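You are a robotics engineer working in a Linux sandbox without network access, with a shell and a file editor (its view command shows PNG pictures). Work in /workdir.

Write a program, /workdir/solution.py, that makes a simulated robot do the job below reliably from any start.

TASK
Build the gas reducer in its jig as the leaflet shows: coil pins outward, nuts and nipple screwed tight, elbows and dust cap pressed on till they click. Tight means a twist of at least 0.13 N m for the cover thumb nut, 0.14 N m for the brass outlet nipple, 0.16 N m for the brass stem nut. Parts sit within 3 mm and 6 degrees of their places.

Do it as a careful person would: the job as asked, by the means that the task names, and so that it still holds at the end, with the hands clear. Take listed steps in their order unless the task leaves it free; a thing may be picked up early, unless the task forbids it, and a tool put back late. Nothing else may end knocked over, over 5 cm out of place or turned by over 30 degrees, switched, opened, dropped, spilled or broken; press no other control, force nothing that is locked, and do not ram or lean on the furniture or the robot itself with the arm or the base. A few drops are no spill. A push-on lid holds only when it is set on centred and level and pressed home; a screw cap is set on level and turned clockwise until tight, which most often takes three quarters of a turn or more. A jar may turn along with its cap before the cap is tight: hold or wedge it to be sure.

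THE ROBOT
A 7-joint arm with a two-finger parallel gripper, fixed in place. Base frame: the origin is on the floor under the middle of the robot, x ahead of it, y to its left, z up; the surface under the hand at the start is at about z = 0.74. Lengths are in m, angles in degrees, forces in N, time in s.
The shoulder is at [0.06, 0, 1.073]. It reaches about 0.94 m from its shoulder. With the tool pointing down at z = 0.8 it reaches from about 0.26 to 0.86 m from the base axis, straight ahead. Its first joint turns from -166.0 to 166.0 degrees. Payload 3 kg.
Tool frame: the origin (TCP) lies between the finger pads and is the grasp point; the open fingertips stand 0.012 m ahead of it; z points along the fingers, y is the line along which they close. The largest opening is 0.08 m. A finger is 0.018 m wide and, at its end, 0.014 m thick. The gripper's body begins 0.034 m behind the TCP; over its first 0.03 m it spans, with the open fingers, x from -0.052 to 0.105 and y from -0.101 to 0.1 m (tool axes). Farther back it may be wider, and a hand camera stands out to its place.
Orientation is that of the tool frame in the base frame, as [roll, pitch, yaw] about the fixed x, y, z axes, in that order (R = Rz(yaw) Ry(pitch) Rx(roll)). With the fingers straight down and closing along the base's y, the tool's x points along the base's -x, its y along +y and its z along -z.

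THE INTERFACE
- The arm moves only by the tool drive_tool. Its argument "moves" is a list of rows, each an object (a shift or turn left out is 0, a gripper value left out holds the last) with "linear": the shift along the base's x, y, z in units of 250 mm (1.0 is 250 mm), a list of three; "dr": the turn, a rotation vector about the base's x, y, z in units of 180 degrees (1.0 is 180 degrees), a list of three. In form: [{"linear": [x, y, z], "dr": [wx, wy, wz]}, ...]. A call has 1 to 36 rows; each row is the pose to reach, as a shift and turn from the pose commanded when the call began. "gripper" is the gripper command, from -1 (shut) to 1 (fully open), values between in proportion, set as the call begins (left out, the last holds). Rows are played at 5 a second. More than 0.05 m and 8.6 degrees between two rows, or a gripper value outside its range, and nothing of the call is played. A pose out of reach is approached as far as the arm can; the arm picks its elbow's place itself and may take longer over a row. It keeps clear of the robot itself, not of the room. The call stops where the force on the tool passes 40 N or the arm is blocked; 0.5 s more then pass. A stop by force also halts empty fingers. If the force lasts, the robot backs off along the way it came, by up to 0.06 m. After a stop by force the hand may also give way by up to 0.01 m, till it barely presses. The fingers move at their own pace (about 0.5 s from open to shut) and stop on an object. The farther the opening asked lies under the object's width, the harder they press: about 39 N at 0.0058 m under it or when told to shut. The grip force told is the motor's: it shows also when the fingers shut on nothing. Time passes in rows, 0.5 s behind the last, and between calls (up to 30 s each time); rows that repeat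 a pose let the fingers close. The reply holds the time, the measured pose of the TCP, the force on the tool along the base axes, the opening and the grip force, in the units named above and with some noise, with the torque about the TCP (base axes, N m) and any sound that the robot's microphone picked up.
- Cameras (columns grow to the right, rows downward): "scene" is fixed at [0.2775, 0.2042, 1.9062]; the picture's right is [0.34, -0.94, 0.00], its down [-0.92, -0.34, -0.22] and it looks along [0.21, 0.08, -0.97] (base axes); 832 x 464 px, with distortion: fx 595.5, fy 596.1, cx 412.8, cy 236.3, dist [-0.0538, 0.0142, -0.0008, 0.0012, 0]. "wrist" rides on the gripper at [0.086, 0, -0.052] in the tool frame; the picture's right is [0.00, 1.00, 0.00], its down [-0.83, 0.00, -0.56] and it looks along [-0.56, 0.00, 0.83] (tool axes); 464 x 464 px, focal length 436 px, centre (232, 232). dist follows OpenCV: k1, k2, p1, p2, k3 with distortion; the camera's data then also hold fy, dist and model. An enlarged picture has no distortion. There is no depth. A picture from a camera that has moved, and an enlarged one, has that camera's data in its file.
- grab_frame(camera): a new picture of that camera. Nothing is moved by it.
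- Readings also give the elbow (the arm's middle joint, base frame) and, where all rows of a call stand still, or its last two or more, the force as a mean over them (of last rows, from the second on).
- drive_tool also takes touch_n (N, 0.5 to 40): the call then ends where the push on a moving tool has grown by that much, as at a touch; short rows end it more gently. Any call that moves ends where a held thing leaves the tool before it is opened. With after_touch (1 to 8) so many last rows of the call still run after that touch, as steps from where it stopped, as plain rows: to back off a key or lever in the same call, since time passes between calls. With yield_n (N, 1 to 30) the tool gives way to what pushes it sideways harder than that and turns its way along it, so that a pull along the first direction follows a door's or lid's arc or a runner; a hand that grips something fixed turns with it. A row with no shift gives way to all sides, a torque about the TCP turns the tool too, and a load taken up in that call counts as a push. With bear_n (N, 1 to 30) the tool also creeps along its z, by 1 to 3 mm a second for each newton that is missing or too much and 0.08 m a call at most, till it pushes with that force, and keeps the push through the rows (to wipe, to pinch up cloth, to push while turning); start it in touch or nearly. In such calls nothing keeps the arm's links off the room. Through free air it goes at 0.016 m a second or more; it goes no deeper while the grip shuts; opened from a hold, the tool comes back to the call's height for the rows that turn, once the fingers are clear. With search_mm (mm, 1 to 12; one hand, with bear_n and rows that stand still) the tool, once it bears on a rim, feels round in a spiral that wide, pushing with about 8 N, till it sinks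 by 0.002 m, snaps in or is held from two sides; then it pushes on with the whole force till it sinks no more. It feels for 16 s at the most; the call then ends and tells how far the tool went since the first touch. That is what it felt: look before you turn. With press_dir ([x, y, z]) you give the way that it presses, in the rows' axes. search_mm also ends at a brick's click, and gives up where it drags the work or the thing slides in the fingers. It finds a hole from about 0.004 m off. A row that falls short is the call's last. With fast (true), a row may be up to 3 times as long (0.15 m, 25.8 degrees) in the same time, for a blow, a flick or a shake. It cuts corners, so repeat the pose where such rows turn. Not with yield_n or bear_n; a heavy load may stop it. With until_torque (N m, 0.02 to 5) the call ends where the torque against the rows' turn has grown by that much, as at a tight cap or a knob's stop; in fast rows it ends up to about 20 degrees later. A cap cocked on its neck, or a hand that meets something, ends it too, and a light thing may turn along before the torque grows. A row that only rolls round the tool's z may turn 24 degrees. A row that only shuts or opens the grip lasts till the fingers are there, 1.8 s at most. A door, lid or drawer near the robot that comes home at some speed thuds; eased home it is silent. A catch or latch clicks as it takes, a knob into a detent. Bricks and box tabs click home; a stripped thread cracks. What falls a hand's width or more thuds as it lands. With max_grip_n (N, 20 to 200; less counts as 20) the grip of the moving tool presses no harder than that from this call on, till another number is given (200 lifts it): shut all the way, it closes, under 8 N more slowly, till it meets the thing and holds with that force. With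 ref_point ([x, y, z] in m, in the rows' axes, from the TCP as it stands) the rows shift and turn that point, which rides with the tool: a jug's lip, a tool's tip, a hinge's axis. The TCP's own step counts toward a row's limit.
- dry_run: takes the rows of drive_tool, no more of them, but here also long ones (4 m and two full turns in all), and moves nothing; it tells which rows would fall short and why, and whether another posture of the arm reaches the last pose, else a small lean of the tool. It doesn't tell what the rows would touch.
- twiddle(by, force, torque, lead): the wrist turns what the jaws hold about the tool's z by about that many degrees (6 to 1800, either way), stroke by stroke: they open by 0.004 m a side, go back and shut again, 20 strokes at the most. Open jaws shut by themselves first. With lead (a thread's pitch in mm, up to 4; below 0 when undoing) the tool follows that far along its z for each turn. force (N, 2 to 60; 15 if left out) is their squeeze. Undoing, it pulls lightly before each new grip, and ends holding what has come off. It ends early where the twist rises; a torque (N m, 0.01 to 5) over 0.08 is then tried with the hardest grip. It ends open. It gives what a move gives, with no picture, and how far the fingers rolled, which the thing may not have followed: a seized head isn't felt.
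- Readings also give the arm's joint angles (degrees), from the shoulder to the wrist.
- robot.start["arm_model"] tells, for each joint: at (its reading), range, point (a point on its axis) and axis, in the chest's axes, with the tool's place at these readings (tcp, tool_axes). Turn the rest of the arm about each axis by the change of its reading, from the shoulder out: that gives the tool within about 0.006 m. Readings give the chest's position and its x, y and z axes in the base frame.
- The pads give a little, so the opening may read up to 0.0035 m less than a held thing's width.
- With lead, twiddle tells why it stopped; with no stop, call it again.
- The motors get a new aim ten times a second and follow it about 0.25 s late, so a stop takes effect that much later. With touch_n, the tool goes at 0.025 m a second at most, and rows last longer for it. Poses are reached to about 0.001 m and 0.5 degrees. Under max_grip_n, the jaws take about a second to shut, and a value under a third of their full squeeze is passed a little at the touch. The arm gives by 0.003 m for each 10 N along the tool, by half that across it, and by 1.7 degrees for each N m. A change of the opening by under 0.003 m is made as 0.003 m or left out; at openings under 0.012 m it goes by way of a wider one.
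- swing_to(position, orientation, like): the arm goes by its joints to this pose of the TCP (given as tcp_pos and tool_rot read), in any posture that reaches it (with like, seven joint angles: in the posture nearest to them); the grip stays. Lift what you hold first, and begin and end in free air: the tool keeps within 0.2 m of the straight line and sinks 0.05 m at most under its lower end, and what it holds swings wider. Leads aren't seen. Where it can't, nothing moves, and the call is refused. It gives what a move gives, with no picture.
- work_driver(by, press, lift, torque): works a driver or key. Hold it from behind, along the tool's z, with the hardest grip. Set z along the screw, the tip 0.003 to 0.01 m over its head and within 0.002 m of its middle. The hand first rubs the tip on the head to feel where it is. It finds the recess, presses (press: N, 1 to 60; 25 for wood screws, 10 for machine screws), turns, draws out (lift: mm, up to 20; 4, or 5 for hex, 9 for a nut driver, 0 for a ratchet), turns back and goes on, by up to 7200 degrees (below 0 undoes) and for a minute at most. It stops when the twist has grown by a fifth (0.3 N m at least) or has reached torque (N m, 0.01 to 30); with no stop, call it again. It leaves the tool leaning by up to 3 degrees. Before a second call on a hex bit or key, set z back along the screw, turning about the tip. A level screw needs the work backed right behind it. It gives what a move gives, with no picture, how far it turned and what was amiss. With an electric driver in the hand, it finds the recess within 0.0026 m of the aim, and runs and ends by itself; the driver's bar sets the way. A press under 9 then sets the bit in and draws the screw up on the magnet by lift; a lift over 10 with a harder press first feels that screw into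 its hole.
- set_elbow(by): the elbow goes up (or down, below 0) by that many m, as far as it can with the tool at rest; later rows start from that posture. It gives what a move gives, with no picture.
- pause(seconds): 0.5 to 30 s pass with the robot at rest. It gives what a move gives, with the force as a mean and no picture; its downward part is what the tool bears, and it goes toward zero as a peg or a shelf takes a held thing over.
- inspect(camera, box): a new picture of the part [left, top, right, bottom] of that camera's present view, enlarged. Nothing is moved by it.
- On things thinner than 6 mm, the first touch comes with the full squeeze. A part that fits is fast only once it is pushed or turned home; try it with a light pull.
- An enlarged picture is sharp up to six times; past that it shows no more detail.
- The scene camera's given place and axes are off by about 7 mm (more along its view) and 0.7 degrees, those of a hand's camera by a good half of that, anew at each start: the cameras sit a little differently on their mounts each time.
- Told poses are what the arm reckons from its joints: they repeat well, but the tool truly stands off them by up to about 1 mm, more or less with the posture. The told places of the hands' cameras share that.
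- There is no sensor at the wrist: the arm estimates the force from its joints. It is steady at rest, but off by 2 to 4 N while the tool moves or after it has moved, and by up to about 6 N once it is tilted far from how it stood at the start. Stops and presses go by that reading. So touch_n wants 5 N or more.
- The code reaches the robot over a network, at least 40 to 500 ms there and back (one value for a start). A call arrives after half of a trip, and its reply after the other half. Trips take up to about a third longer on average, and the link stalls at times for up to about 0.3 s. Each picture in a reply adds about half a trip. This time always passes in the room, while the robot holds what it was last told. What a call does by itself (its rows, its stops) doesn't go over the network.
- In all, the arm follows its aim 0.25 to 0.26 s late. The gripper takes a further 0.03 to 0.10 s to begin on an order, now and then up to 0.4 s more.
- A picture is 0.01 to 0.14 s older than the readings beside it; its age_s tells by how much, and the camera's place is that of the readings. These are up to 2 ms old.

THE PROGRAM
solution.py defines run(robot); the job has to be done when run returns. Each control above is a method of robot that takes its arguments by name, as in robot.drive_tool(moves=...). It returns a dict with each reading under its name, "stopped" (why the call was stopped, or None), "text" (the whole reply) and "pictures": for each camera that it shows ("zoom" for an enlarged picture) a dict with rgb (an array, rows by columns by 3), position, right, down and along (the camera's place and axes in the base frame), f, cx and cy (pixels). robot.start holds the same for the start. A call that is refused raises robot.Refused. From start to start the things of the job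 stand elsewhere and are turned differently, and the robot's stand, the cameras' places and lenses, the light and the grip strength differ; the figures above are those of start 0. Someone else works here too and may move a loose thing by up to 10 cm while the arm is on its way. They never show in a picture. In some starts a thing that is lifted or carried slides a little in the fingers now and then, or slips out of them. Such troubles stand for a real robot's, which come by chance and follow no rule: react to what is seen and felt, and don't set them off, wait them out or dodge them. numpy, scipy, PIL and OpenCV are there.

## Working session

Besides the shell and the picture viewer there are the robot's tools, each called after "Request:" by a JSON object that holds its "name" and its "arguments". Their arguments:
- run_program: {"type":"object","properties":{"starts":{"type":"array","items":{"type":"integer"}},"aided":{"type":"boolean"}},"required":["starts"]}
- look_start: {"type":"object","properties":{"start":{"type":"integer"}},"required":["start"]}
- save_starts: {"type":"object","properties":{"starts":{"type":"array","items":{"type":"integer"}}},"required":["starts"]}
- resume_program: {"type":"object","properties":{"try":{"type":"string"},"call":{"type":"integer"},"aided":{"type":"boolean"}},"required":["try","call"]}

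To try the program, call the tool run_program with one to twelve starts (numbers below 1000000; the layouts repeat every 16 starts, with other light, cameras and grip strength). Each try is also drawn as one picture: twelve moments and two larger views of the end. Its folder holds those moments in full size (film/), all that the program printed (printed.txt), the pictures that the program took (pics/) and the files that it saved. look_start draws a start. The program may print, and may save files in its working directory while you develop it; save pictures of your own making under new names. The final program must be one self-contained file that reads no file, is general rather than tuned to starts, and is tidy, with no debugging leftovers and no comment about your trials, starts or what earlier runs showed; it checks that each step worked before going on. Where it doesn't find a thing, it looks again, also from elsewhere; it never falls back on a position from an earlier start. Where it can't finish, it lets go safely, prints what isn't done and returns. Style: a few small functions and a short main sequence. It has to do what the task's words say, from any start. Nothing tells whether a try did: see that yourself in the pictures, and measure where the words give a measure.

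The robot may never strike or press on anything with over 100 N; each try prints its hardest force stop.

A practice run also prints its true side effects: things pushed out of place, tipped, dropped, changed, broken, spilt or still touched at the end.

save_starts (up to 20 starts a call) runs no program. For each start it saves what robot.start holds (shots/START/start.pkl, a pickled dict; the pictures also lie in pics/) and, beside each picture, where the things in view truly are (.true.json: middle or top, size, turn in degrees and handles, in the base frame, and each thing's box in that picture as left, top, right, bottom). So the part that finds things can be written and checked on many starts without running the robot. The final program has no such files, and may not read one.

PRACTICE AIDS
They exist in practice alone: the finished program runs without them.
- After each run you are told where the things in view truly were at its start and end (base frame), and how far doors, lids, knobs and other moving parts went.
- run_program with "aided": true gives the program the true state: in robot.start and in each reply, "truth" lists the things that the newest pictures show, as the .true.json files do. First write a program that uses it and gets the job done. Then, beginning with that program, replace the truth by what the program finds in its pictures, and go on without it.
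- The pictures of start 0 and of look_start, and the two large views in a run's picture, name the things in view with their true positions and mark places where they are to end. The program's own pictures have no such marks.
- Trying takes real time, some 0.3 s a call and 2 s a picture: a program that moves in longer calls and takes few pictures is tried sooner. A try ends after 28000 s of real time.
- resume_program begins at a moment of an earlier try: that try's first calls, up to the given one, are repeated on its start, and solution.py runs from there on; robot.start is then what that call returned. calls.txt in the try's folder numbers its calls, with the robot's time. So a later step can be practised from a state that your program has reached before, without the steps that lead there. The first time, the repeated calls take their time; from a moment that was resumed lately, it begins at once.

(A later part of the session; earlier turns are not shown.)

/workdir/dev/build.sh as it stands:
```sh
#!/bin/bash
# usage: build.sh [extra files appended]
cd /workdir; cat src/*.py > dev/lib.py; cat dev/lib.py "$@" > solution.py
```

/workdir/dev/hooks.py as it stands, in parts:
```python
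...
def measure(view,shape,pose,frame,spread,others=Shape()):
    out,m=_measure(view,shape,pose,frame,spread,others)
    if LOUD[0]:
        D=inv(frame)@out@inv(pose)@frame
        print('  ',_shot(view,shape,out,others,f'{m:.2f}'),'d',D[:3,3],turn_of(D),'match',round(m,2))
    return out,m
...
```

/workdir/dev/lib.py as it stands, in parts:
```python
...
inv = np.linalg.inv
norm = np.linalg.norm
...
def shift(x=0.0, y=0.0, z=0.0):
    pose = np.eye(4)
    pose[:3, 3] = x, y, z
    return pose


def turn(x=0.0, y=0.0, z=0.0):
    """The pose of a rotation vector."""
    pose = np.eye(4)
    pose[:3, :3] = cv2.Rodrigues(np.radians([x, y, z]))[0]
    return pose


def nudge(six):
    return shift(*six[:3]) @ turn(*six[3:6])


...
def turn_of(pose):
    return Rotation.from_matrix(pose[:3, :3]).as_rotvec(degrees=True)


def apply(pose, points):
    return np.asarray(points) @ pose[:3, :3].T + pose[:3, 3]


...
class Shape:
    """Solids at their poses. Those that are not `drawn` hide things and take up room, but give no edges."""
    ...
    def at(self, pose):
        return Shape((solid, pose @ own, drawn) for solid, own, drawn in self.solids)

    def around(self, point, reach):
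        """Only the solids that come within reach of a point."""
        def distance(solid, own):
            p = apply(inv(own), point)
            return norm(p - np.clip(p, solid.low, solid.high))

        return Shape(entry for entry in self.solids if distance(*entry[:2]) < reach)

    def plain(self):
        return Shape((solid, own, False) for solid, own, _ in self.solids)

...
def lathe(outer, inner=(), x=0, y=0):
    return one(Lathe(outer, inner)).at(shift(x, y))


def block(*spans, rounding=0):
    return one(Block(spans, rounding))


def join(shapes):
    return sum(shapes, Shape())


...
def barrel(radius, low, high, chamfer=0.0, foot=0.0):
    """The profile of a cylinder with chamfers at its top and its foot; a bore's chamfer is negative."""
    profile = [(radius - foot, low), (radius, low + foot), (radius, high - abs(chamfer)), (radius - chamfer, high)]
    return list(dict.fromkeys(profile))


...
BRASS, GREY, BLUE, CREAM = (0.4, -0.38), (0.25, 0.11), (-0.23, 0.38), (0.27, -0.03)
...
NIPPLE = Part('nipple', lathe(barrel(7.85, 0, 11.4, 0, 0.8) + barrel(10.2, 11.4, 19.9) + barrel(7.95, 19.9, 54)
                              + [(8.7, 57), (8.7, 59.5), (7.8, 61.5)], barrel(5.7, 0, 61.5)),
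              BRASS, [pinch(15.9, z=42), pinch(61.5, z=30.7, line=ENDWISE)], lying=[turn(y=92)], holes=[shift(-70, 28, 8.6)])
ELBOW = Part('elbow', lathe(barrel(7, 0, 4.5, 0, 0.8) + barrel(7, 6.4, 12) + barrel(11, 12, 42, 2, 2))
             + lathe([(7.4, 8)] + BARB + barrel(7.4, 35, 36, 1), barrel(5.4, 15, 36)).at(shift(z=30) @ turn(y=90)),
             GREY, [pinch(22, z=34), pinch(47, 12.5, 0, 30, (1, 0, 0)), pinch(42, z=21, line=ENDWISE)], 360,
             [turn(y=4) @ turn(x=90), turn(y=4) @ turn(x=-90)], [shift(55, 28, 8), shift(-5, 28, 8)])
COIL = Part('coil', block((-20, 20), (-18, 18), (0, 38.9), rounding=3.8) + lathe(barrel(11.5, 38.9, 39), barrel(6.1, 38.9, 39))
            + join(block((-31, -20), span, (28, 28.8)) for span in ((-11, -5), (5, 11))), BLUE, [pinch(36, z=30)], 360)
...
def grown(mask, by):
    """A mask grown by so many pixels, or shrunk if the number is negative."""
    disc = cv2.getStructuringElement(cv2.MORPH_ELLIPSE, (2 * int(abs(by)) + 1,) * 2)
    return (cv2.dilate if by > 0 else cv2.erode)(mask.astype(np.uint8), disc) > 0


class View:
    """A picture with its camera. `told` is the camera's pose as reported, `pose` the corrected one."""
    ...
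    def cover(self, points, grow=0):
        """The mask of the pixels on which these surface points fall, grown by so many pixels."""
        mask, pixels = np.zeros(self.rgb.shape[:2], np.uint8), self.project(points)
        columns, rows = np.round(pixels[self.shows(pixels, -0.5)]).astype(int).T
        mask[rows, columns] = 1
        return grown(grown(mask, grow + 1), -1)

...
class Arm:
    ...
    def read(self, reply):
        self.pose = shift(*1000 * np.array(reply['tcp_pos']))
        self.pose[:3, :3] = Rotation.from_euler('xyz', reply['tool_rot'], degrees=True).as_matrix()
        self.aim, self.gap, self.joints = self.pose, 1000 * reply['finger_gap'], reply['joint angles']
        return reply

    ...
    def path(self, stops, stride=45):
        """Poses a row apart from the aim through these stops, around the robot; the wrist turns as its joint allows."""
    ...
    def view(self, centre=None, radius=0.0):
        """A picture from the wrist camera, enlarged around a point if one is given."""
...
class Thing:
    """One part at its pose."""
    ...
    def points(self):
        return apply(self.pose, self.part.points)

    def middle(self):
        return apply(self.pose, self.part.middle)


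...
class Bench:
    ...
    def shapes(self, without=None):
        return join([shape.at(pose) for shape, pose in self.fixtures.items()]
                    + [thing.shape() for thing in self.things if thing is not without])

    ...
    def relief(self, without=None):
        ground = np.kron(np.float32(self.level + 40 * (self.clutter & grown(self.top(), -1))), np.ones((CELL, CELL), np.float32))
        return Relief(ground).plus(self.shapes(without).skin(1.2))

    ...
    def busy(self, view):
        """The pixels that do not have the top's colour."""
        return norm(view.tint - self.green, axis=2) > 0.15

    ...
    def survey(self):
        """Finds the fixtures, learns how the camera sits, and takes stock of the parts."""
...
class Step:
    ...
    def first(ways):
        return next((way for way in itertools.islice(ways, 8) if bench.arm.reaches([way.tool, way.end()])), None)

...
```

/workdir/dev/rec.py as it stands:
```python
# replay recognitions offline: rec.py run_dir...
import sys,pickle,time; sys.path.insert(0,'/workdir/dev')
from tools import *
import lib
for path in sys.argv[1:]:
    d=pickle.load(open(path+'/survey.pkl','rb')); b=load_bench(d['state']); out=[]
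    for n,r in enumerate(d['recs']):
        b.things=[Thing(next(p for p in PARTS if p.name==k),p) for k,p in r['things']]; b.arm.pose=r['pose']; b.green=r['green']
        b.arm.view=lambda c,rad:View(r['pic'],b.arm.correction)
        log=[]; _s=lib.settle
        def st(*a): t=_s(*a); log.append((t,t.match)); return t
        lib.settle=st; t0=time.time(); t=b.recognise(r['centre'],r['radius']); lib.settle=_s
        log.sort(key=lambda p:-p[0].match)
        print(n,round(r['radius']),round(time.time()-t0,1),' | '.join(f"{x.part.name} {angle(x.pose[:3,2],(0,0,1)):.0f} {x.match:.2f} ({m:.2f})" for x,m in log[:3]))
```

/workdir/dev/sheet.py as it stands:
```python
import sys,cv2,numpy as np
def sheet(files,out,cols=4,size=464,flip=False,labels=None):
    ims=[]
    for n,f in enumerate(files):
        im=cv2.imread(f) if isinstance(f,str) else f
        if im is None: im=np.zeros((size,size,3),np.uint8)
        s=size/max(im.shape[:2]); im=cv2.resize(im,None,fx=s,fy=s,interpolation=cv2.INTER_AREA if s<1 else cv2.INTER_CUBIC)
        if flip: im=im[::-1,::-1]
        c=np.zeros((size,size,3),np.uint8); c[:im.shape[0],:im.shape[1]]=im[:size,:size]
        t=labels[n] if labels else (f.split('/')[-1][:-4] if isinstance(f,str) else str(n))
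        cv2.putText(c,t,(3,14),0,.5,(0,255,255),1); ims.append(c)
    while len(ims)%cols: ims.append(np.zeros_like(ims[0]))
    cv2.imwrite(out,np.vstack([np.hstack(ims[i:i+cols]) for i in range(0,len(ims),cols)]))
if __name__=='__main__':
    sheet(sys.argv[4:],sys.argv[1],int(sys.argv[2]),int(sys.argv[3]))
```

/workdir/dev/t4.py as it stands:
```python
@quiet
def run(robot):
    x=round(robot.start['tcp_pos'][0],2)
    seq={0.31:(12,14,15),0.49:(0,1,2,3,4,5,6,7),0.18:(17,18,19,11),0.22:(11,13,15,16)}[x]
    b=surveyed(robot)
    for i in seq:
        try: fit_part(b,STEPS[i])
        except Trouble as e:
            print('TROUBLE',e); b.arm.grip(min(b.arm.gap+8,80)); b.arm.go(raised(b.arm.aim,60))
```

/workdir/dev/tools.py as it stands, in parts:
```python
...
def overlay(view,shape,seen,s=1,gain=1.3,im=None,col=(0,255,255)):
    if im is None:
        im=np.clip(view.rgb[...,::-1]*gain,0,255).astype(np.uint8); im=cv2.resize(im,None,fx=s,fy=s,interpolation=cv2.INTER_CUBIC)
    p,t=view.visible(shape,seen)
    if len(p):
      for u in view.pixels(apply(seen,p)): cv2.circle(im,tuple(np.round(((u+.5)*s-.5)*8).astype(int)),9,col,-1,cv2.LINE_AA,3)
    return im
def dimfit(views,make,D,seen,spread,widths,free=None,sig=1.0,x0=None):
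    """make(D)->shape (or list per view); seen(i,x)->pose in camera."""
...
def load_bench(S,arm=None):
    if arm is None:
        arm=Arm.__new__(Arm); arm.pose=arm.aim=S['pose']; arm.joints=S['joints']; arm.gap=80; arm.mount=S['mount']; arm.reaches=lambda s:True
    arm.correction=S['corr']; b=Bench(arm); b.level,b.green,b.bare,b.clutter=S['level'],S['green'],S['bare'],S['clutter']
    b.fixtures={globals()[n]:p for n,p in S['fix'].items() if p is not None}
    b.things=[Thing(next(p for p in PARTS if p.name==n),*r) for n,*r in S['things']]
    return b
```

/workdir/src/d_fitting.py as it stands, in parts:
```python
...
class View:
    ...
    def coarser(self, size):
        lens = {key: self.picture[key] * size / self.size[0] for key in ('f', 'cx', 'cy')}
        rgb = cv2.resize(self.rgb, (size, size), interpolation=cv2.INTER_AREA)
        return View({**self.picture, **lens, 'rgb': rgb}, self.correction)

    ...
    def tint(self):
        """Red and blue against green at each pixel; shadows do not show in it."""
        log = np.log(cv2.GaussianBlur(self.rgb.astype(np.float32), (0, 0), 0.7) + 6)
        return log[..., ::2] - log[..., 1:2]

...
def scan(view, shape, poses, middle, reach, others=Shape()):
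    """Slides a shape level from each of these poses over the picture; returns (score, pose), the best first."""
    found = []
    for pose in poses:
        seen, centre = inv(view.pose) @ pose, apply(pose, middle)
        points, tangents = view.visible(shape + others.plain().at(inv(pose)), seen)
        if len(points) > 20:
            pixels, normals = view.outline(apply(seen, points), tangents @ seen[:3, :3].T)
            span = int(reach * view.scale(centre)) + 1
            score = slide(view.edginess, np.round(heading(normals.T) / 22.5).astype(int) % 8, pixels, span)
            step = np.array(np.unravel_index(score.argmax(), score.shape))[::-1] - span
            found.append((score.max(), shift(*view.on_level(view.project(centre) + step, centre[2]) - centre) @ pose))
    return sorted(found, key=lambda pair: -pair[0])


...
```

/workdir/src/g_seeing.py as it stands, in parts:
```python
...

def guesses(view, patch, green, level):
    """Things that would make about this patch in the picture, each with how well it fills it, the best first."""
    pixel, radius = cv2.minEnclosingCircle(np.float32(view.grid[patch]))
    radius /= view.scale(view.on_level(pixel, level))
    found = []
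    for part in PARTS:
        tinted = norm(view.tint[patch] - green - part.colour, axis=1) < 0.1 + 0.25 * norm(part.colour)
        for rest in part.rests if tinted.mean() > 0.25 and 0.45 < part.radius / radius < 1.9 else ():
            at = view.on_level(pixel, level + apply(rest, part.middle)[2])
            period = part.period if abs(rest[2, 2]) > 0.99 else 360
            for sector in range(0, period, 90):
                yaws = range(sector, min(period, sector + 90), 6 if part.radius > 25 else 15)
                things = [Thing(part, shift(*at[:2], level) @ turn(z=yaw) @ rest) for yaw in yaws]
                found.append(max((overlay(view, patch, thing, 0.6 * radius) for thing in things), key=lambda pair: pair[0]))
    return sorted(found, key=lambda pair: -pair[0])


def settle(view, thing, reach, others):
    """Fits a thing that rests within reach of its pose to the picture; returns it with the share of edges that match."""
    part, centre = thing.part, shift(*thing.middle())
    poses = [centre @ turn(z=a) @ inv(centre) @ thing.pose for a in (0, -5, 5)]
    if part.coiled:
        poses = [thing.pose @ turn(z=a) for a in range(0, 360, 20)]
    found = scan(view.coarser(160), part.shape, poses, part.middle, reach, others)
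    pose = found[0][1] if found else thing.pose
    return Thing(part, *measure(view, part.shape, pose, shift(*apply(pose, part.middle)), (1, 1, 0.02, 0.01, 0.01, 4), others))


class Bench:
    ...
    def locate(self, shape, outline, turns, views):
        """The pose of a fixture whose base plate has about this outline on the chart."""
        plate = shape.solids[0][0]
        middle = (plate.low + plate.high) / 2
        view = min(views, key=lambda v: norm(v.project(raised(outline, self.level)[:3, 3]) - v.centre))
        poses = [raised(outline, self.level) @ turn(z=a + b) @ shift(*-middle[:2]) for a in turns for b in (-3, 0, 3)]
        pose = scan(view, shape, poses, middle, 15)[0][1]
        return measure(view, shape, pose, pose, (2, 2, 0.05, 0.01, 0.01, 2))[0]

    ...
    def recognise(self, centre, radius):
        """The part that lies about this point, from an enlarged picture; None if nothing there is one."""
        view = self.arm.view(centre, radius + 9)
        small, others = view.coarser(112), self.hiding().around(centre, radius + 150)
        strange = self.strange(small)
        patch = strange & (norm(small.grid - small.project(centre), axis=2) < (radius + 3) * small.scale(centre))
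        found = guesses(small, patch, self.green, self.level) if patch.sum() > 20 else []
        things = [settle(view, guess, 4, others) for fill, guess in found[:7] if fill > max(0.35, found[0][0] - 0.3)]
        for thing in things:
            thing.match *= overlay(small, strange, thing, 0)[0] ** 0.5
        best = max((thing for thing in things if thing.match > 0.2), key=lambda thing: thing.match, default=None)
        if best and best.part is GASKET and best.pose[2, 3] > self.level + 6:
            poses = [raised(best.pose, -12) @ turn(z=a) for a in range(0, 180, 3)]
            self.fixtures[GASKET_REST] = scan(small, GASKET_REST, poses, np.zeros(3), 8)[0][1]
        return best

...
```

View /tmp/e.png

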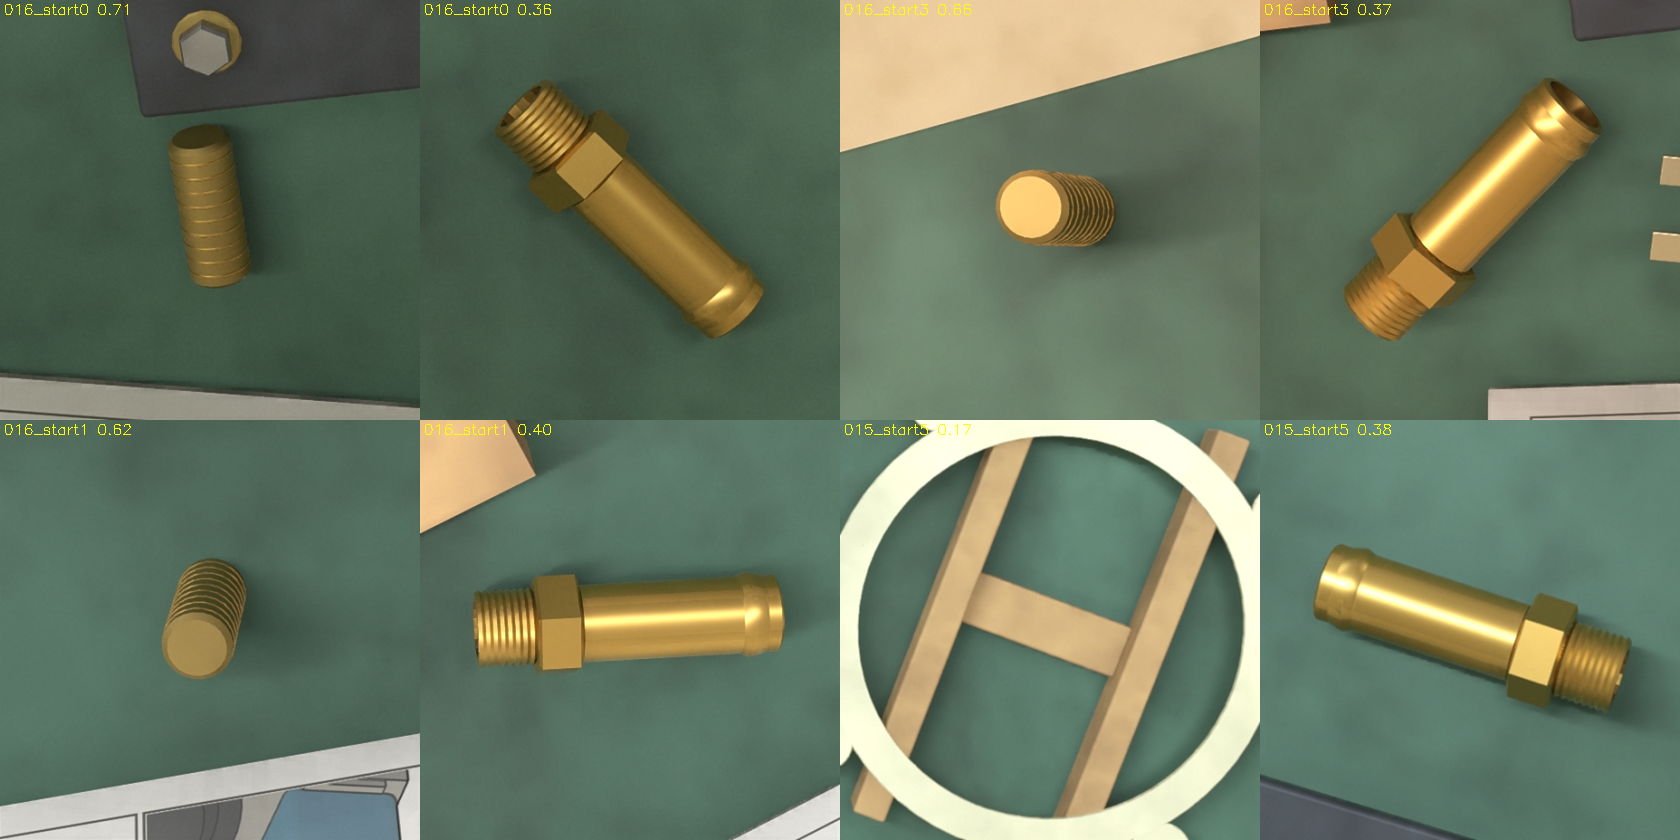

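```bash
cd /workdir && python - <<'E'
import re
def sub(path,old,new):
    s=open(path).read(); assert s.count(old)==1,(path,old,s.count(old)); open(path,'w').write(s.replace(old,new))
g='src/g_seeing.py'
sub(g,'''def guesses(view, patch, green, level):''','''def coloured(tints, colour):
    """The share of these tints that a part of this colour may show, from pale to deep."""
    off, way = tints - GREY, np.subtract(colour, GREY)
    depth = np.clip(off @ way / (way @ way + 1e-9), 0.6, 2.2)
    return (norm(off - np.outer(depth, way), axis=1) < 0.17 + 0.15 * norm(way)).mean()


def guesses(view, patch, green, level):''')
sub(g,'''        tinted = norm(view.tint[patch] - green - part.colour, axis=1) < 0.1 + 0.25 * norm(part.colour)
        for rest in part.rests if tinted.mean() > 0.25 and 0.45 < part.radius / radius < 1.9 else ():''',
'''        for rest in part.rests if coloured(view.tint[patch] - green, part.colour) > 0.25 and 0.45 < part.radius / radius < 1.9 else ():''')
sub(g,'''    poses = [centre @ turn(z=a) @ inv(centre) @ thing.pose for a in (0, -5, 5)]
    if part.coiled:
        poses = [thing.pose @ turn(z=a) for a in range(0, 360, 20)]
    found = scan(view.coarser(160), part.shape, poses, part.middle, reach, others)
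    pose = found[0][1] if found else thing.pose
    return Thing(part, *measure(view, part.shape, pose, shift(*apply(pose, part.middle)), (1, 1, 0.02, 0.01, 0.01, 4), others))''',
'''    poses = [centre @ turn(z=a) @ inv(centre) @ thing.pose for a in (0, -3, 3, -6, 6)]
    if part.coiled:
        poses = [thing.pose @ turn(z=a) for a in range(0, 360, 20)]
    fits = [measure(view, part.shape, pose, shift(*apply(pose, part.middle)), (1, 1, 0.02, 0.01, 0.01, 4), others)
            for pose in scan(view.coarser(160), part.shape, poses, part.middle, reach, others)[:2]]
    return Thing(part, *max(fits, key=lambda pair: pair[1], default=(thing.pose, 0.0)))''')
sub(g,"pose = scan(view, shape, poses, middle, 15)[0][1]","pose = scan(view, shape, poses, middle, 15)[0]")
sub(g,"np.zeros(3), 8)[0][1]","np.zeros(3), 8)[0]")
sub(g,"settle(view, guess, 4, others) for fill, guess in found[:7] if fill > max(0.35, found[0][0] - 0.3)","settle(view, guess, 6, others) for fill, guess in found[:12] if fill > max(0.3, found[0][0] - 0.35)")
d='src/d_fitting.py'
sub(d,'''returns (score, pose), the best first."""''','''returns where they match, the best first."""''')
sub(d,"    return sorted(found, key=lambda pair: -pair[0])","    return [pose for _, pose in sorted(found, key=lambda pair: -pair[0])]")
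E
bash dev/build.sh dev/hooks.py dev/t4.py; python dev/rec.py runs/016_start5 runs/016_start1 runs/016_start0 runs/016_start3| cut -c1-130
```

```text
0 28 4.4 elbow 90 0.29 (0.32) | elbow 0 0.17 (0.20) | elbow 90 0.16 (0.18)
1 15 1.6 wide spring 0 0.40 (0.44) | thumb nut 180 0.24 (0.29) | thumb nut 0 0.23 (0.27)
2 11 1.9 narrow spring 0 0.39 (0.41) | narrow spring 90 0.27 (0.31) | narrow spring 90 0.27 (0.31)
3 42 1.0 lever 0 0.56 (0.58) | lever 0 0.46 (0.48) | nipple 92 0.17 (0.20)
4 36 1.4 nipple 92 0.30 (0.31) | nipple 92 0.21 (0.23) | lever 0 0.19 (0.23)
5 22 0.5 dust cap 0 0.55 (0.63) | dust cap 180 0.30 (0.34) | dust cap 90 0.17 (0.19)
6 12 2.0 thumb nut 0 0.51 (0.55) | thumb nut 180 0.24 (0.26) | thumb nut 90 0.17 (0.18)
7 12 1.9 thumb nut 0 0.56 (0.66) | thumb nut 180 0.27 (0.32) | thumb nut 90 0.15 (0.17)
8 7 0.0 
9 28 4.4 elbow 90 0.27 (0.30) | elbow 90 0.18 (0.22) | elbow 90 0.14 (0.16)
10 12 1.5 thumb nut 0 0.46 (0.52) | thumb nut 180 0.22 (0.24) | thumb nut 90 0.16 (0.18)
11 13 1.0 strainer 0 0.70 (0.71) | stem nut 90 0.26 (0.31) | valve seat 90 0.26 (0.29)
12 12 1.4 valve seat 0 0.68 (0.69) | valve seat 69 0.29 (0.40) | valve seat 90 0.18 (0.19)
13 12 1.0 thumb nut 0 0.47 (0.58) | thumb nut 180 0.22 (0.28) | thumb nut 90 0.14 (0.17)
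14 35 2.5 coil 0 0.71 (0.75) | coil 0 0.57 (0.62) | coil 0 0.34 (0.39)
15 15 0.6 stem nut 0 0.71 (0.72) | stem nut 180 0.30 (0.30) | stem nut 90 0.21 (0.23)
16 8 0.0 
17 87 2.0 gasket 0 0.49 (0.56) | gasket 0 0.18 (0.22) | lever 0 0.16 (0.20)
18 86 0.8 diaphragm 0 0.70 (0.72)
19 82 0.8 cover 0 0.60 (0.62) | gasket 0 0.30 (0.36)
20 8 0.0 
21 12 1.0 thumb nut 0 0.49 (0.59) | thumb nut 180 0.20 (0.24) | thumb nut 90 0.14 (0.16)
22 11 1.0 thumb nut 0 0.47 (0.59) | thumb nut 180 0.21 (0.26) | thumb nut 90 0.15 (0.18)
23 7 0.0 
24 8 0.0 
25 8 0.0 
26 12 1.0 thumb nut 0 0.51 (0.62) | thumb nut 180 0.23 (0.27) | thumb nut 90 0.13 (0.16)
27 12 1.0 thumb nut 0 0.47 (0.58) | thumb nut 180 0.20 (0.24) | thumb nut 90 0.13 (0.16)
28 13 0.6 thumb nut 180 0.12 (0.18) | steel washer 0 0.10 (0.16) | thumb nut 90 0.10 (0.14)
29 9 0.0 
30 9 0.0 
31 12 1.0 thumb nut 0 0.49 (0.61) | thumb nut 180 0.14 (0.17) | thumb nut 90 0.13 (0.16)
32 7 0.0 
0 12 2.0 strainer 0 0.61 (0.62) | valve seat 69 0.29 (0.32) | valve seat 90 0.27 (0.31)
1 33 2.7 coil 0 0.64 (0.67) | coil 0 0.51 (0.55) | coil 0 0.32 (0.37)
2 29 5.9 elbow 90 0.28 (0.30) | elbow 0 0.23 (0.27) | elbow 90 0.14 (0.17)
3 12 1.6 thumb nut 0 0.49 (0.55) | thumb nut 180 0.27 (0.30) | thumb nut 90 0.18 (0.21)
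4 12 2.0 thumb nut 0 0.51 (0.59) | thumb nut 180 0.25 (0.29) | thumb nut 90 0.17 (0.20)
5 11 0.3 wide spring 0 0.36 (0.40)
6 34 1.3 nipple 92 0.40 (0.41) | nipple 92 0.28 (0.30) | strainer 90 0.14 (0.17)
7 22 0.7 dust cap 0 0.52 (0.56) | dust cap 180 0.31 (0.34) | dust cap 90 0.22 (0.22)
8 17 1.6 stem nut 0 0.69 (0.71) | stem nut 180 0.32 (0.33) | stem nut 90 0.22 (0.24)
9 27 2.7 elbow 90 0.28 (0.31) | elbow 0 0.21 (0.25) | elbow 0 0.15 (0.18)
10 12 1.0 thumb nut 0 0.75 (0.80) | thumb nut 180 0.39 (0.41) | thumb nut 90 0.20 (0.22)
11 11 1.3 thumb nut 0 0.57 (0.65) | thumb nut 180 0.26 (0.29) | thumb nut 90 0.14 (0.16)
12 11 0.9 valve seat 0 0.81 (0.83) | valve seat 180 0.33 (0.34) | valve seat 90 0.17 (0.19)
13 10 1.0 narrow spring 0 0.33 (0.36) | narrow spring 90 0.24 (0.27) | narrow spring 90 0.24 (0.27)
14 42 0.9 lever 0 0.48 (0.49) | lever 0 0.37 (0.39) | nipple 92 0.13 (0.16)
15 87 2.1 gasket 0 0.55 (0.64) | gasket 0 0.15 (0.18) | lever 0 0.13 (0.19)
16 85 0.5 diaphragm 0 0.77 (0.78)
17 83 0.7 cover 0 0.63 (0.65) | gasket 0 0.27 (0.33)
18 21 0.8 dust cap 0 0.43 (0.47) | dust cap 180 0.33 (0.36) | dust cap 90 0.17 (0.18)
19 22 0.8 dust cap 0 0.53 (0.57) | dust cap 180 0.28 (0.30) | dust cap 90 0.22 (0.22)
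20 21 0.8 dust cap 0 0.43 (0.47) | dust cap 180 0.26 (0.28) | dust cap 90 0.16 (0.17)
21 22 0.8 dust cap 0 0.49 (0.53) | dust cap 180 0.34 (0.37) | dust cap 90 0.21 (0.22)
22 21 0.8 dust cap 0 0.44 (0.49) | dust cap 180 0.28 (0.31) | dust cap 90 0.17 (0.17)
23 69 1.5 nipple 92 0.14 (0.16) | nipple 92 0.12 (0.14) | lever 0 0.07 (0.08)
0 13 1.2 wide spring 0 0.45 (0.48) | thumb nut 0 0.23 (0.29) | thumb nut 180 0.22 (0.30)
1 17 1.8 strainer 90 0.71 (0.72) | strainer 90 0.71 (0.72) | valve seat 90 0.14 (0.18)
2 10 0.7 narrow spring 0 0.46 (0.49) | narrow spring 90 0.17 (0.23) | narrow spring 90 0.17 (0.23)
3 32 2.6 coil 0 0.60 (0.63) | coil 0 0.60 (0.63) | coil 0 0.46 (0.50)
4 34 2.5 nipple 92 0.36 (0.37) | nipple 92 0.27 (0.28) | nipple 92 0.24 (0.26)
5 21 0.7 dust cap 0 0.50 (0.58) | dust cap 180 0.26 (0.31) | dust cap 90 0.15 (0.16)
6 12 2.1 thumb nut 0 0.65 (0.69) | thumb nut 180 0.35 (0.36) | thumb nut 90 0.17 (0.19)
7 12 1.9 thumb nut 0 0.57 (0.66) | thumb nut 180 0.25 (0.29) | thumb nut 90 0.14 (0.16)
8 7 0.0 
9 41 1.1 lever 0 0.46 (0.48) | lever 0 0.35 (0.37) | nipple 92 0.15 (0.18)
10 29 2.6 elbow 90 0.28 (0.30) | elbow 90 0.16 (0.19) | elbow 90 0.15 (0.17)
11 28 2.4 elbow 90 0.26 (0.28) | strainer 90 0.21 (0.25) | elbow 90 0.15 (0.18)
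12 16 1.0 stem nut 0 0.72 (0.74) | stem nut 180 0.29 (0.30) | stem nut 90 0.28 (0.29)
13 12 1.3 thumb nut 0 0.58 (0.68) | thumb nut 180 0.29 (0.34) | thumb nut 90 0.16 (0.19)
14 12 0.8 thumb nut 0 0.55 (0.64) | thumb nut 180 0.26 (0.30) | thumb nut 90 0.15 (0.17)
15 10 1.1 valve seat 0 0.82 (0.83) | valve seat 180 0.29 (0.30) | valve seat 69 0.23 (0.26)
16 86 0.7 diaphragm 0 0.74 (0.75)
17 83 1.2 cover 0 0.61 (0.63) | gasket 0 0.21 (0.26) | lever 0 0.11 (0.13)
18 86 2.4 gasket 0 0.55 (0.63) | gasket 0 0.19 (0.23) | lever 0 0.13 (0.17)
19 12 2.2 thumb nut 0 0.53 (0.62) | thumb nut 180 0.23 (0.27) | thumb nut 90 0.15 (0.17)
20 8 0.1 
0 27 5.1 elbow 90 0.29 (0.31) | elbow 0 0.18 (0.20) | thumb nut 0 0.15 (0.18)
1 12 1.4 thumb nut 0 0.54 (0.62) | thumb nut 180 0.26 (0.29) | thumb nut 90 0.15 (0.18)
2 12 1.5 thumb nut 0 0.60 (0.64) | thumb nut 180 0.29 (0.31) | thumb nut 90 0.17 (0.20)
3 84 0.6 diaphragm 0 0.74 (0.76)
4 82 0.7 cover 0 0.64 (0.66) | gasket 0 0.28 (0.33)
5 41 1.3 lever 0 0.53 (0.55) | lever 0 0.37 (0.40) | nipple 92 0.16 (0.19)
6 12 1.2 thumb nut 0 0.54 (0.63) | thumb nut 180 0.27 (0.31) | thumb nut 90 0.16 (0.19)
7 12 1.1 strainer 0 0.66 (0.67) | valve seat 90 0.28 (0.32) | valve seat 69 0.27 (0.30)
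8 32 2.0 coil 0 0.65 (0.69) | coil 0 0.50 (0.56) | coil 0 0.35 (0.39)
9 34 2.2 nipple 92 0.38 (0.39) | nipple 92 0.38 (0.39) | nipple 92 0.26 (0.27)
10 29 4.7 elbow 90 0.22 (0.23) | elbow 0 0.17 (0.19) | elbow 0 0.16 (0.20)
11 19 0.8 dust cap 0 0.43 (0.52) | dust cap 180 0.25 (0.31) | dust cap 90 0.13 (0.14)
12 15 0.8 stem nut 0 0.75 (0.77) | stem nut 180 0.32 (0.33) | stem nut 90 0.20 (0.22)
13 13 0.9 wide spring 0 0.36 (0.37) | thumb nut 180 0.25 (0.30) | steel washer 0 0.24 (0.29)
14 12 1.3 thumb nut 0 0.58 (0.67) | thumb nut 180 0.27 (0.31) | thumb nut 90 0.16 (0.19)
15 11 1.2 valve seat 0 0.75 (0.76) | valve seat 69 0.29 (0.40) | valve seat 69 0.22 (0.30)
16 8 0.0 
17 9 0.3 narrow spring 0 0.42 (0.44)
18 8 0.0 
19 32 2.0 coil 0 0.63 (0.68) | coil 0 0.51 (0.56) | coil 0 0.34 (0.38)
20 87 2.4 gasket 0 0.56 (0.64) | gasket 0 0.19 (0.23) | lever 0 0.15 (0.22)
21 12 1.7 thumb nut 0 0.56 (0.65) | thumb nut 180 0.26 (0.30) | thumb nut 90 0.16 (0.19)
22 32 1.9 coil 0 0.66 (0.71) | coil 0 0.52 (0.57) | coil 0 0.36 (0.40)
23 8 0.1 
24 8 0.0 
25 32 1.9 coil 0 0.63 (0.67) | coil 0 0.51 (0.56) | coil 0 0.33 (0.38)
26 32 1.9 coil 0 0.65 (0.68) | coil 0 0.52 (0.57) | coil 0 0.37 (0.42)
27 27 0.9 wide spring 0 0.02 (0.04) | thumb nut 90 0.02 (0.04) | thumb nut 180 0.02 (0.03)
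```

```bash
cd /workdir && grep "^ rec" runs/016_start3/log.txt | cut -c1-120 | sed -n '9p;17,28p'; python - <<'E'
import sys,pickle; sys.path.insert(0,'dev')
from tools import *
d=pickle.load(open('runs/016_start3/survey.pkl','rb')); b=load_bench(d['state'])
coil=[t for t in b.things if t.part is COIL][0]
ims=[];lab=[]
for i,p in enumerate(d['views']):
    v=View(p,b.arm.correction); m=v.cover(coil.points())
    if m.sum()>50:
        bare=~grown(b.busy(v),3); lab.append(f'{i} {(bare&m).sum()/m.sum():.2f}')
        if (bare&m).sum()/m.sum()>.2:
            im=v.rgb[...,::-1].copy(); im[m&~grown(m,-1)]=(0,255,255); im[b.busy(v)&~grown(b.busy(v),-1)]=(255,0,255); ims.append(im)
print(lab)
if ims: sheet(ims[:4],'/tmp/e.png',4,464)
E
```

```text
 rec m11 [577. 457.] 32 None 0.1
 rec m19 [638. 112.] 8 None 0.1
 rec m20 [553.  15.] 9 ('narrow spring', 0.41, 'tilt', 0) 0.3
 rec m21 [638. 112.] 8 None 0.1
 rec m22 [577. 455.] 32 None 0.1
 rec m23 [130. 489.] 87 ('gasket', 0.6, 'tilt', 0) 1.9
 rec m24 [347. 198.] 12 ('thumb nut', 0.56, 'tilt', 0) 0.7
 rec m25 [576. 457.] 32 None 0.1
 rec m26 [637. 112.] 8 None 0.1
 rec m27 [638. 112.] 8 None 0.1
 rec m28 [577. 455.] 32 None 0.1
 rec m29 [576. 456.] 32 ('coil', 0.65, 'tilt', 0) 1.2
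 rec m30 [939. 572.] 27 None 0.7
['0 0.00', '2 0.00', '3 0.00', '13 0.00', '14 0.00', '23 0.00', '29 0.00', '34 0.00', '40 0.00', '41 0.00', '47 0.00', '48 0.00']
```

```bash
cd /workdir && python - <<'E'
import sys,pickle; sys.path.insert(0,'dev')
from tools import *
ims=[];lab=[]
for run in ('016_start3','016_start5','016_start0'):
  d=pickle.load(open(f'runs/{run}/survey.pkl','rb')); b=load_bench(d['state'])
  for r in [r for r in d['recs'] if r['radius']<9.5 and not r['got']][:2]:
    v=View(r['pic'],b.arm.correction); im=np.clip(v.rgb[...,::-1]*1.3,0,255).astype(np.uint8); m=b.busy(v); im[m&~grown(m,-1)]=(255,255,0); ims.append(im)
  r=b.relief().heights[1100:2300,700:2100]; ims.append(cv2.cvtColor(np.clip((r-735)*3,0,255).astype(np.uint8)[::-1,::-1],cv2.COLOR_GRAY2BGR))
sheet(ims,'/tmp/e.png',5,340)
E
```

```text
(no output)
```

View /tmp/e.png

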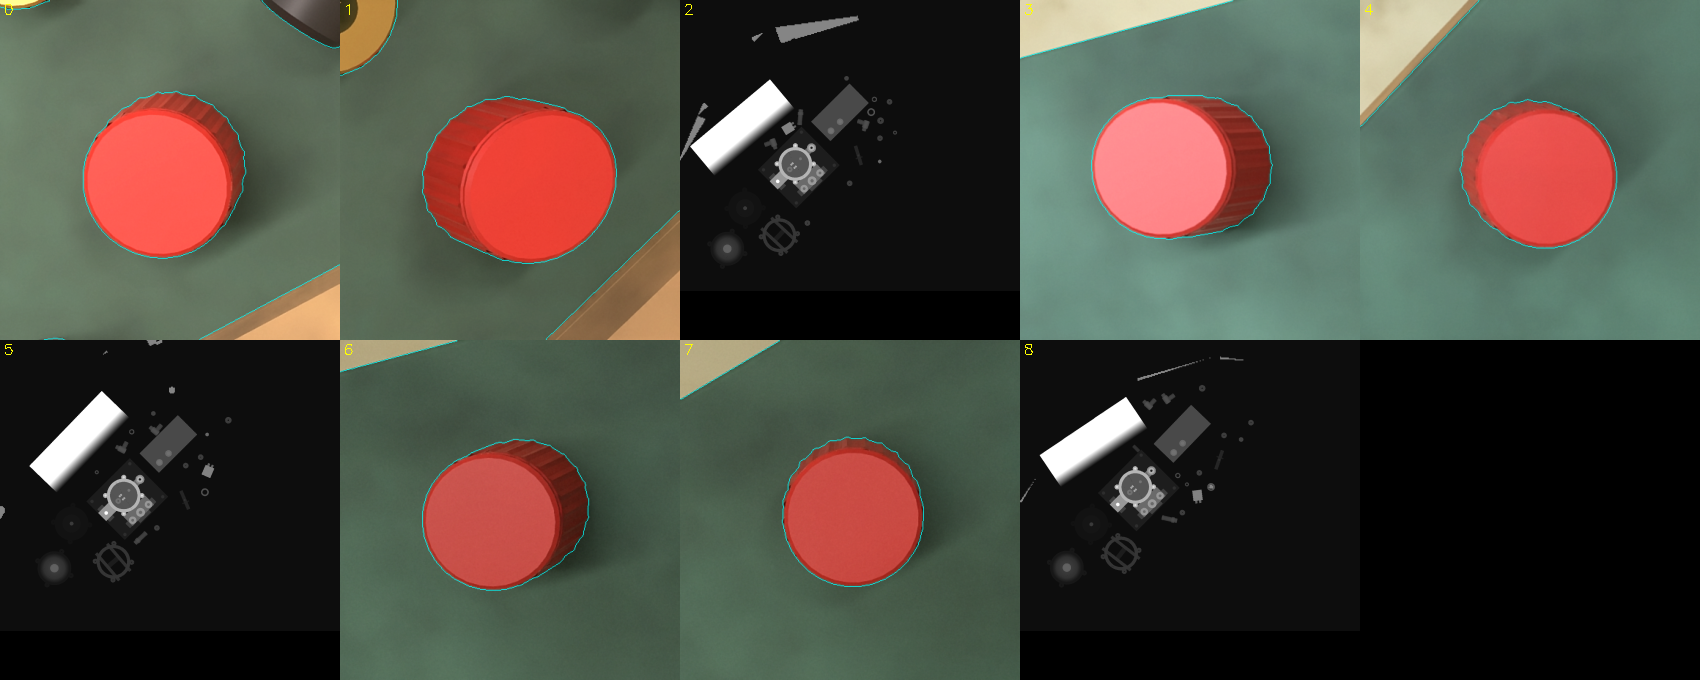

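```bash
cd /workdir && cat > dev/var.py <<'E'
import sys,pickle; sys.path.insert(0,'dev')
from tools import *
np.set_printoptions(precision=2,suppress=True,linewidth=200)
def barb(ribs): return (lathe(barrel(7.4,8,36,1),barrel(5.4,15,36))+ribs).at(shift(z=30)@turn(y=90))
H=(20.8,26.8,32.8)
body=lathe(barrel(7,0,4.5,0,.8)+barrel(7,6.4,12)+barrel(11,12,42,2,2))
hexa=lambda a,l,h:join(block((-a,a),(-a*.577,a*.577),(l,h)).at(turn(z=k)) for k in (0,60,120))
tube=lathe(barrel(7.85,0,11.4,0,.8)+barrel(7.95,19.9,54)+[(8.7,57),(8.7,59.5),(7.8,61.5)],barrel(5.7,0,61.5))
tube2=lathe(barrel(7.85,0,11.4,0,.8)+[(7.95,19.9),(7.95,54),(8.7,58),(7.8,61.5)],barrel(5.7,0,61.5))
V={'elbow':[ELBOW.shape, body+barb(join(lathe(barrel(8.2,h,h+1.4)) for h in H)), body+barb(join(lathe(barrel(8.2,h,h+1.4)) for h in H).plain()), body+barb(Shape()),
   body+(lathe([(7.4,8),(7.4,20),(8.2,21.5),(8.2,34),(6.4,36)],barrel(5.4,15,36))).at(shift(z=30)@turn(y=90))],
   'nipple':[NIPPLE.shape,tube+hexa(10,11.4,19.9),tube+hexa(10.5,11.4,19.9),tube+hexa(11,11.4,19.9),tube2+hexa(10.5,11.4,19.9)]}
for run in ['016_start0','016_start3','016_start1','016_start5']:
    d=pickle.load(open(f'runs/{run}/survey.pkl','rb')); b=load_bench(d['state'])
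    for r in d['recs']:
        if r['got'] and r['got'][0] in V:
            v=View(r['pic'],d['state']['corr']); pose=r['got'][1]; part=ELBOW if r['got'][0]=='elbow' else NIPPLE
            t=settle(v,Thing(part,pose),4,Shape()); out=[]
            for s in V[part.name]:
                p,m=measure(v,s,t.pose,shift(*t.middle()),(1,1,.02,.01,.01,3),b.shapes().around(t.middle(),10)if 0 else Shape()); out.append(m)
            p,m=measure(v,V[part.name][2],t.pose,t.pose@shift(*part.middle),(1,1,1,3,3,3)); D=inv(t.pose)@p
            print(run,part.name,np.array(out),'free %.2f'%m,turn_of(D),'dz %.1f'%(apply(p,part.middle)-t.middle())[2])
E
python dev/var.py | sort -k2
```

```text
016_start3 elbow [0.23 0.25 0.31 0.3  0.27] free 0.38 [-6.01  1.5   0.45] dz -0.3
016_start5 elbow [0.28 0.3  0.31 0.3  0.28] free 0.37 [-1.64  0.98 -2.25] dz 1.2
016_start0 elbow [0.28 0.3  0.32 0.32 0.28] free 0.39 [-0.9   0.68 -2.35] dz -0.3
016_start0 elbow [0.29 0.3  0.27 0.28 0.29] free 0.45 [-0.58  0.51 -2.86] dz -2.0
016_start1 elbow [0.3  0.25 0.21 0.21 0.26] free 0.32 [ 1.73 -0.7  -1.18] dz -1.2
016_start1 elbow [0.3  0.32 0.28 0.28 0.31] free 0.36 [ 2.36 -0.5  -2.43] dz -1.3
016_start3 elbow [0.31 0.32 0.37 0.37 0.34] free 0.46 [ 1.37 -0.31  2.07] dz 0.2
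016_start5 elbow [0.32 0.32 0.26 0.25 0.28] free 0.32 [-1.15  1.27 -1.07] dz -1.5
016_start5 nipple [0.31 0.31 0.27 0.24 0.29] free 0.33 [ 0.36 -3.62 -1.85] dz 0.1
016_start0 nipple [0.37 0.32 0.32 0.31 0.33] free 0.35 [ 0.03  0.16 -2.23] dz -0.4
016_start3 nipple [0.38 0.31 0.29 0.26 0.31] free 0.34 [-0.72 -3.83 -4.91] dz -0.7
016_start1 nipple [0.41 0.35 0.33 0.32 0.34] free 0.32 [1.4  0.38 4.32] dz 0.6
```

```bash
cd /workdir && cat > dev/var2.py <<'E'
import sys,pickle; sys.path.insert(0,'dev')
from tools import *
np.set_printoptions(precision=2,suppress=True,linewidth=200)
def elbow(D):
    H=[D['h']+k*D['p'] for k in range(3)]
    return (lathe(barrel(D['rs'],0,4.5,0,.8)+barrel(D['rs'],6.4,12)+barrel(D['rb'],D['z0'],D['z1'],2,2))
      +(lathe(barrel(D['rt'],8,D['L'],1),barrel(5.4,15,D['L']))+join(lathe(barrel(D['rr'],h,h+1.4)) for h in H)).at(shift(z=D['zb'])@turn(y=90)))
def nipple(D):
    a=D['a']; l,h=D['l'],D['hh']
    return (lathe(barrel(D['rt'],0,l,0,.8)+[(D['rb'],h),(D['rb'],D['b0']),(D['rr'],D['b1']),(D['r2'],D['L'])],barrel(5.7,0,D['L']))
      +join(block((-a,a),(-a*.577,a*.577),(l,h)).at(turn(z=k)) for k in (0,60,120)))
ims=[]
for name,make,D in (('elbow',elbow,dict(rs=7,rb=11,z0=12,z1=42,rt=7.4,L=36,rr=8.2,h=20.8,p=6,zb=30,roll=4)),('nipple',nipple,dict(a=10,l=11.4,hh=19.9,rt=7.85,rb=7.95,b0=54,b1=58,rr=8.7,r2=7.8,L=61.5,tilt=2,z=10.9))):
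  views=[];poses=[]; part=ELBOW if name=='elbow' else NIPPLE
  for run in ['016_start0','016_start3','016_start1','016_start5']:
    d=pickle.load(open(f'runs/{run}/survey.pkl','rb'))
    for r in d['recs']:
        if r['got'] and r['got'][0]==name:
            v=View(r['pic'],d['state']['corr']); t=settle(v,Thing(part,r['got'][1]),4,Shape()); views.append(v); poses.append(t.pose)
  n=len(views); M=shift(*part.middle)
  seen=lambda i,x: inv(views[i].pose)@poses[i]@M@nudge(x[6*i:6*i+6])@inv(M)
  keys=[k for k in D if k not in('roll','tilt','z')]
  x,D=dimfit(views,make,D,seen,(1,1,1,3,3,3)*n,(1.5,1,.6,.4,.3,.2,.15,.12),keys,.4)
  for i,v in enumerate(views):
    P=v.pose@seen(i,x); print('  axes z-comp deg',np.degrees(np.arcsin(P[2,:3])),'dz',(apply(P,part.middle)-apply(poses[i],part.middle))[2].round(1))
    if i<4: ims.append(overlay(v,make(D),seen(i,x),im=np.clip((v.rgb[...,::-1]/255.)**.7*300,0,255).astype(np.uint8)))
sheet(ims,'/tmp/e.png',4,440)
E
python dev/var2.py | cut -c1-200
```

```text
match [0.58 0.59 0.57 0.51 0.47 0.42 0.54 0.6 ] x [ 0.1   0.14  0.04 -0.13  0.68 -1.27  0.03  0.39  0.16 -0.19  0.87 -1.11 -0.39  1.58 -0.99  0.68 -0.3  -1.65  0.11  1.54 -0.24  1.07  1.74 -0.34  0.07
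 -0.06  0.88 -1.64  0.55 -0.31 -0.44 -0.34  1.44 -1.39  0.18  0.19 -0.29 -0.21  1.52 -0.9 ]
rs=6.87, rb=10.82, z0=13.52, z1=41.56, rt=7.27, L=36.14, rr=7.84, h=19.72, p=5.96, zb=30.74, roll=4.00
  axes z-comp deg [-5.27 84.73  0.08] dz 0.1
  axes z-comp deg [-5.11 84.89  0.12] dz 0.4
  axes z-comp deg [-5.65 84.32 -0.65] dz 1.6
  axes z-comp deg [-4.32 85.52 -1.19] dz 1.5
  axes z-comp deg [-7.94 82.02 -0.84] dz -0.3
  axes z-comp deg [-5.64 84.36 -0.02] dz -0.3
  axes z-comp deg [-5.39 84.6   0.22] dz -0.3
  axes z-comp deg [-4.9  85.1   0.09] dz 0.2
match [0.55 0.63 0.6  0.57] x [-0.11  0.   -0.09  0.02  0.25  0.07 -1.05  0.31  0.29 -0.07 -0.03 -0.05  0.05 -0.05  0.02 -0.07  0.16  0.09 -0.34 -0.08 -0.75  0.19  0.07  0.04]
a=9.48, l=12.64, hh=20.49, rt=7.72, rb=7.89, b0=53.94, b1=58.92, rr=7.98, r2=7.86, L=61.56, tilt=2.00, z=10.90
  axes z-comp deg [-87.75   0.07  -2.25] dz 0.1
  axes z-comp deg [-88.03  -0.05  -1.97] dz 1.0
  axes z-comp deg [-87.84   0.1   -2.16] dz -0.1
  axes z-comp deg [-87.93   0.04  -2.07] dz 0.4
```

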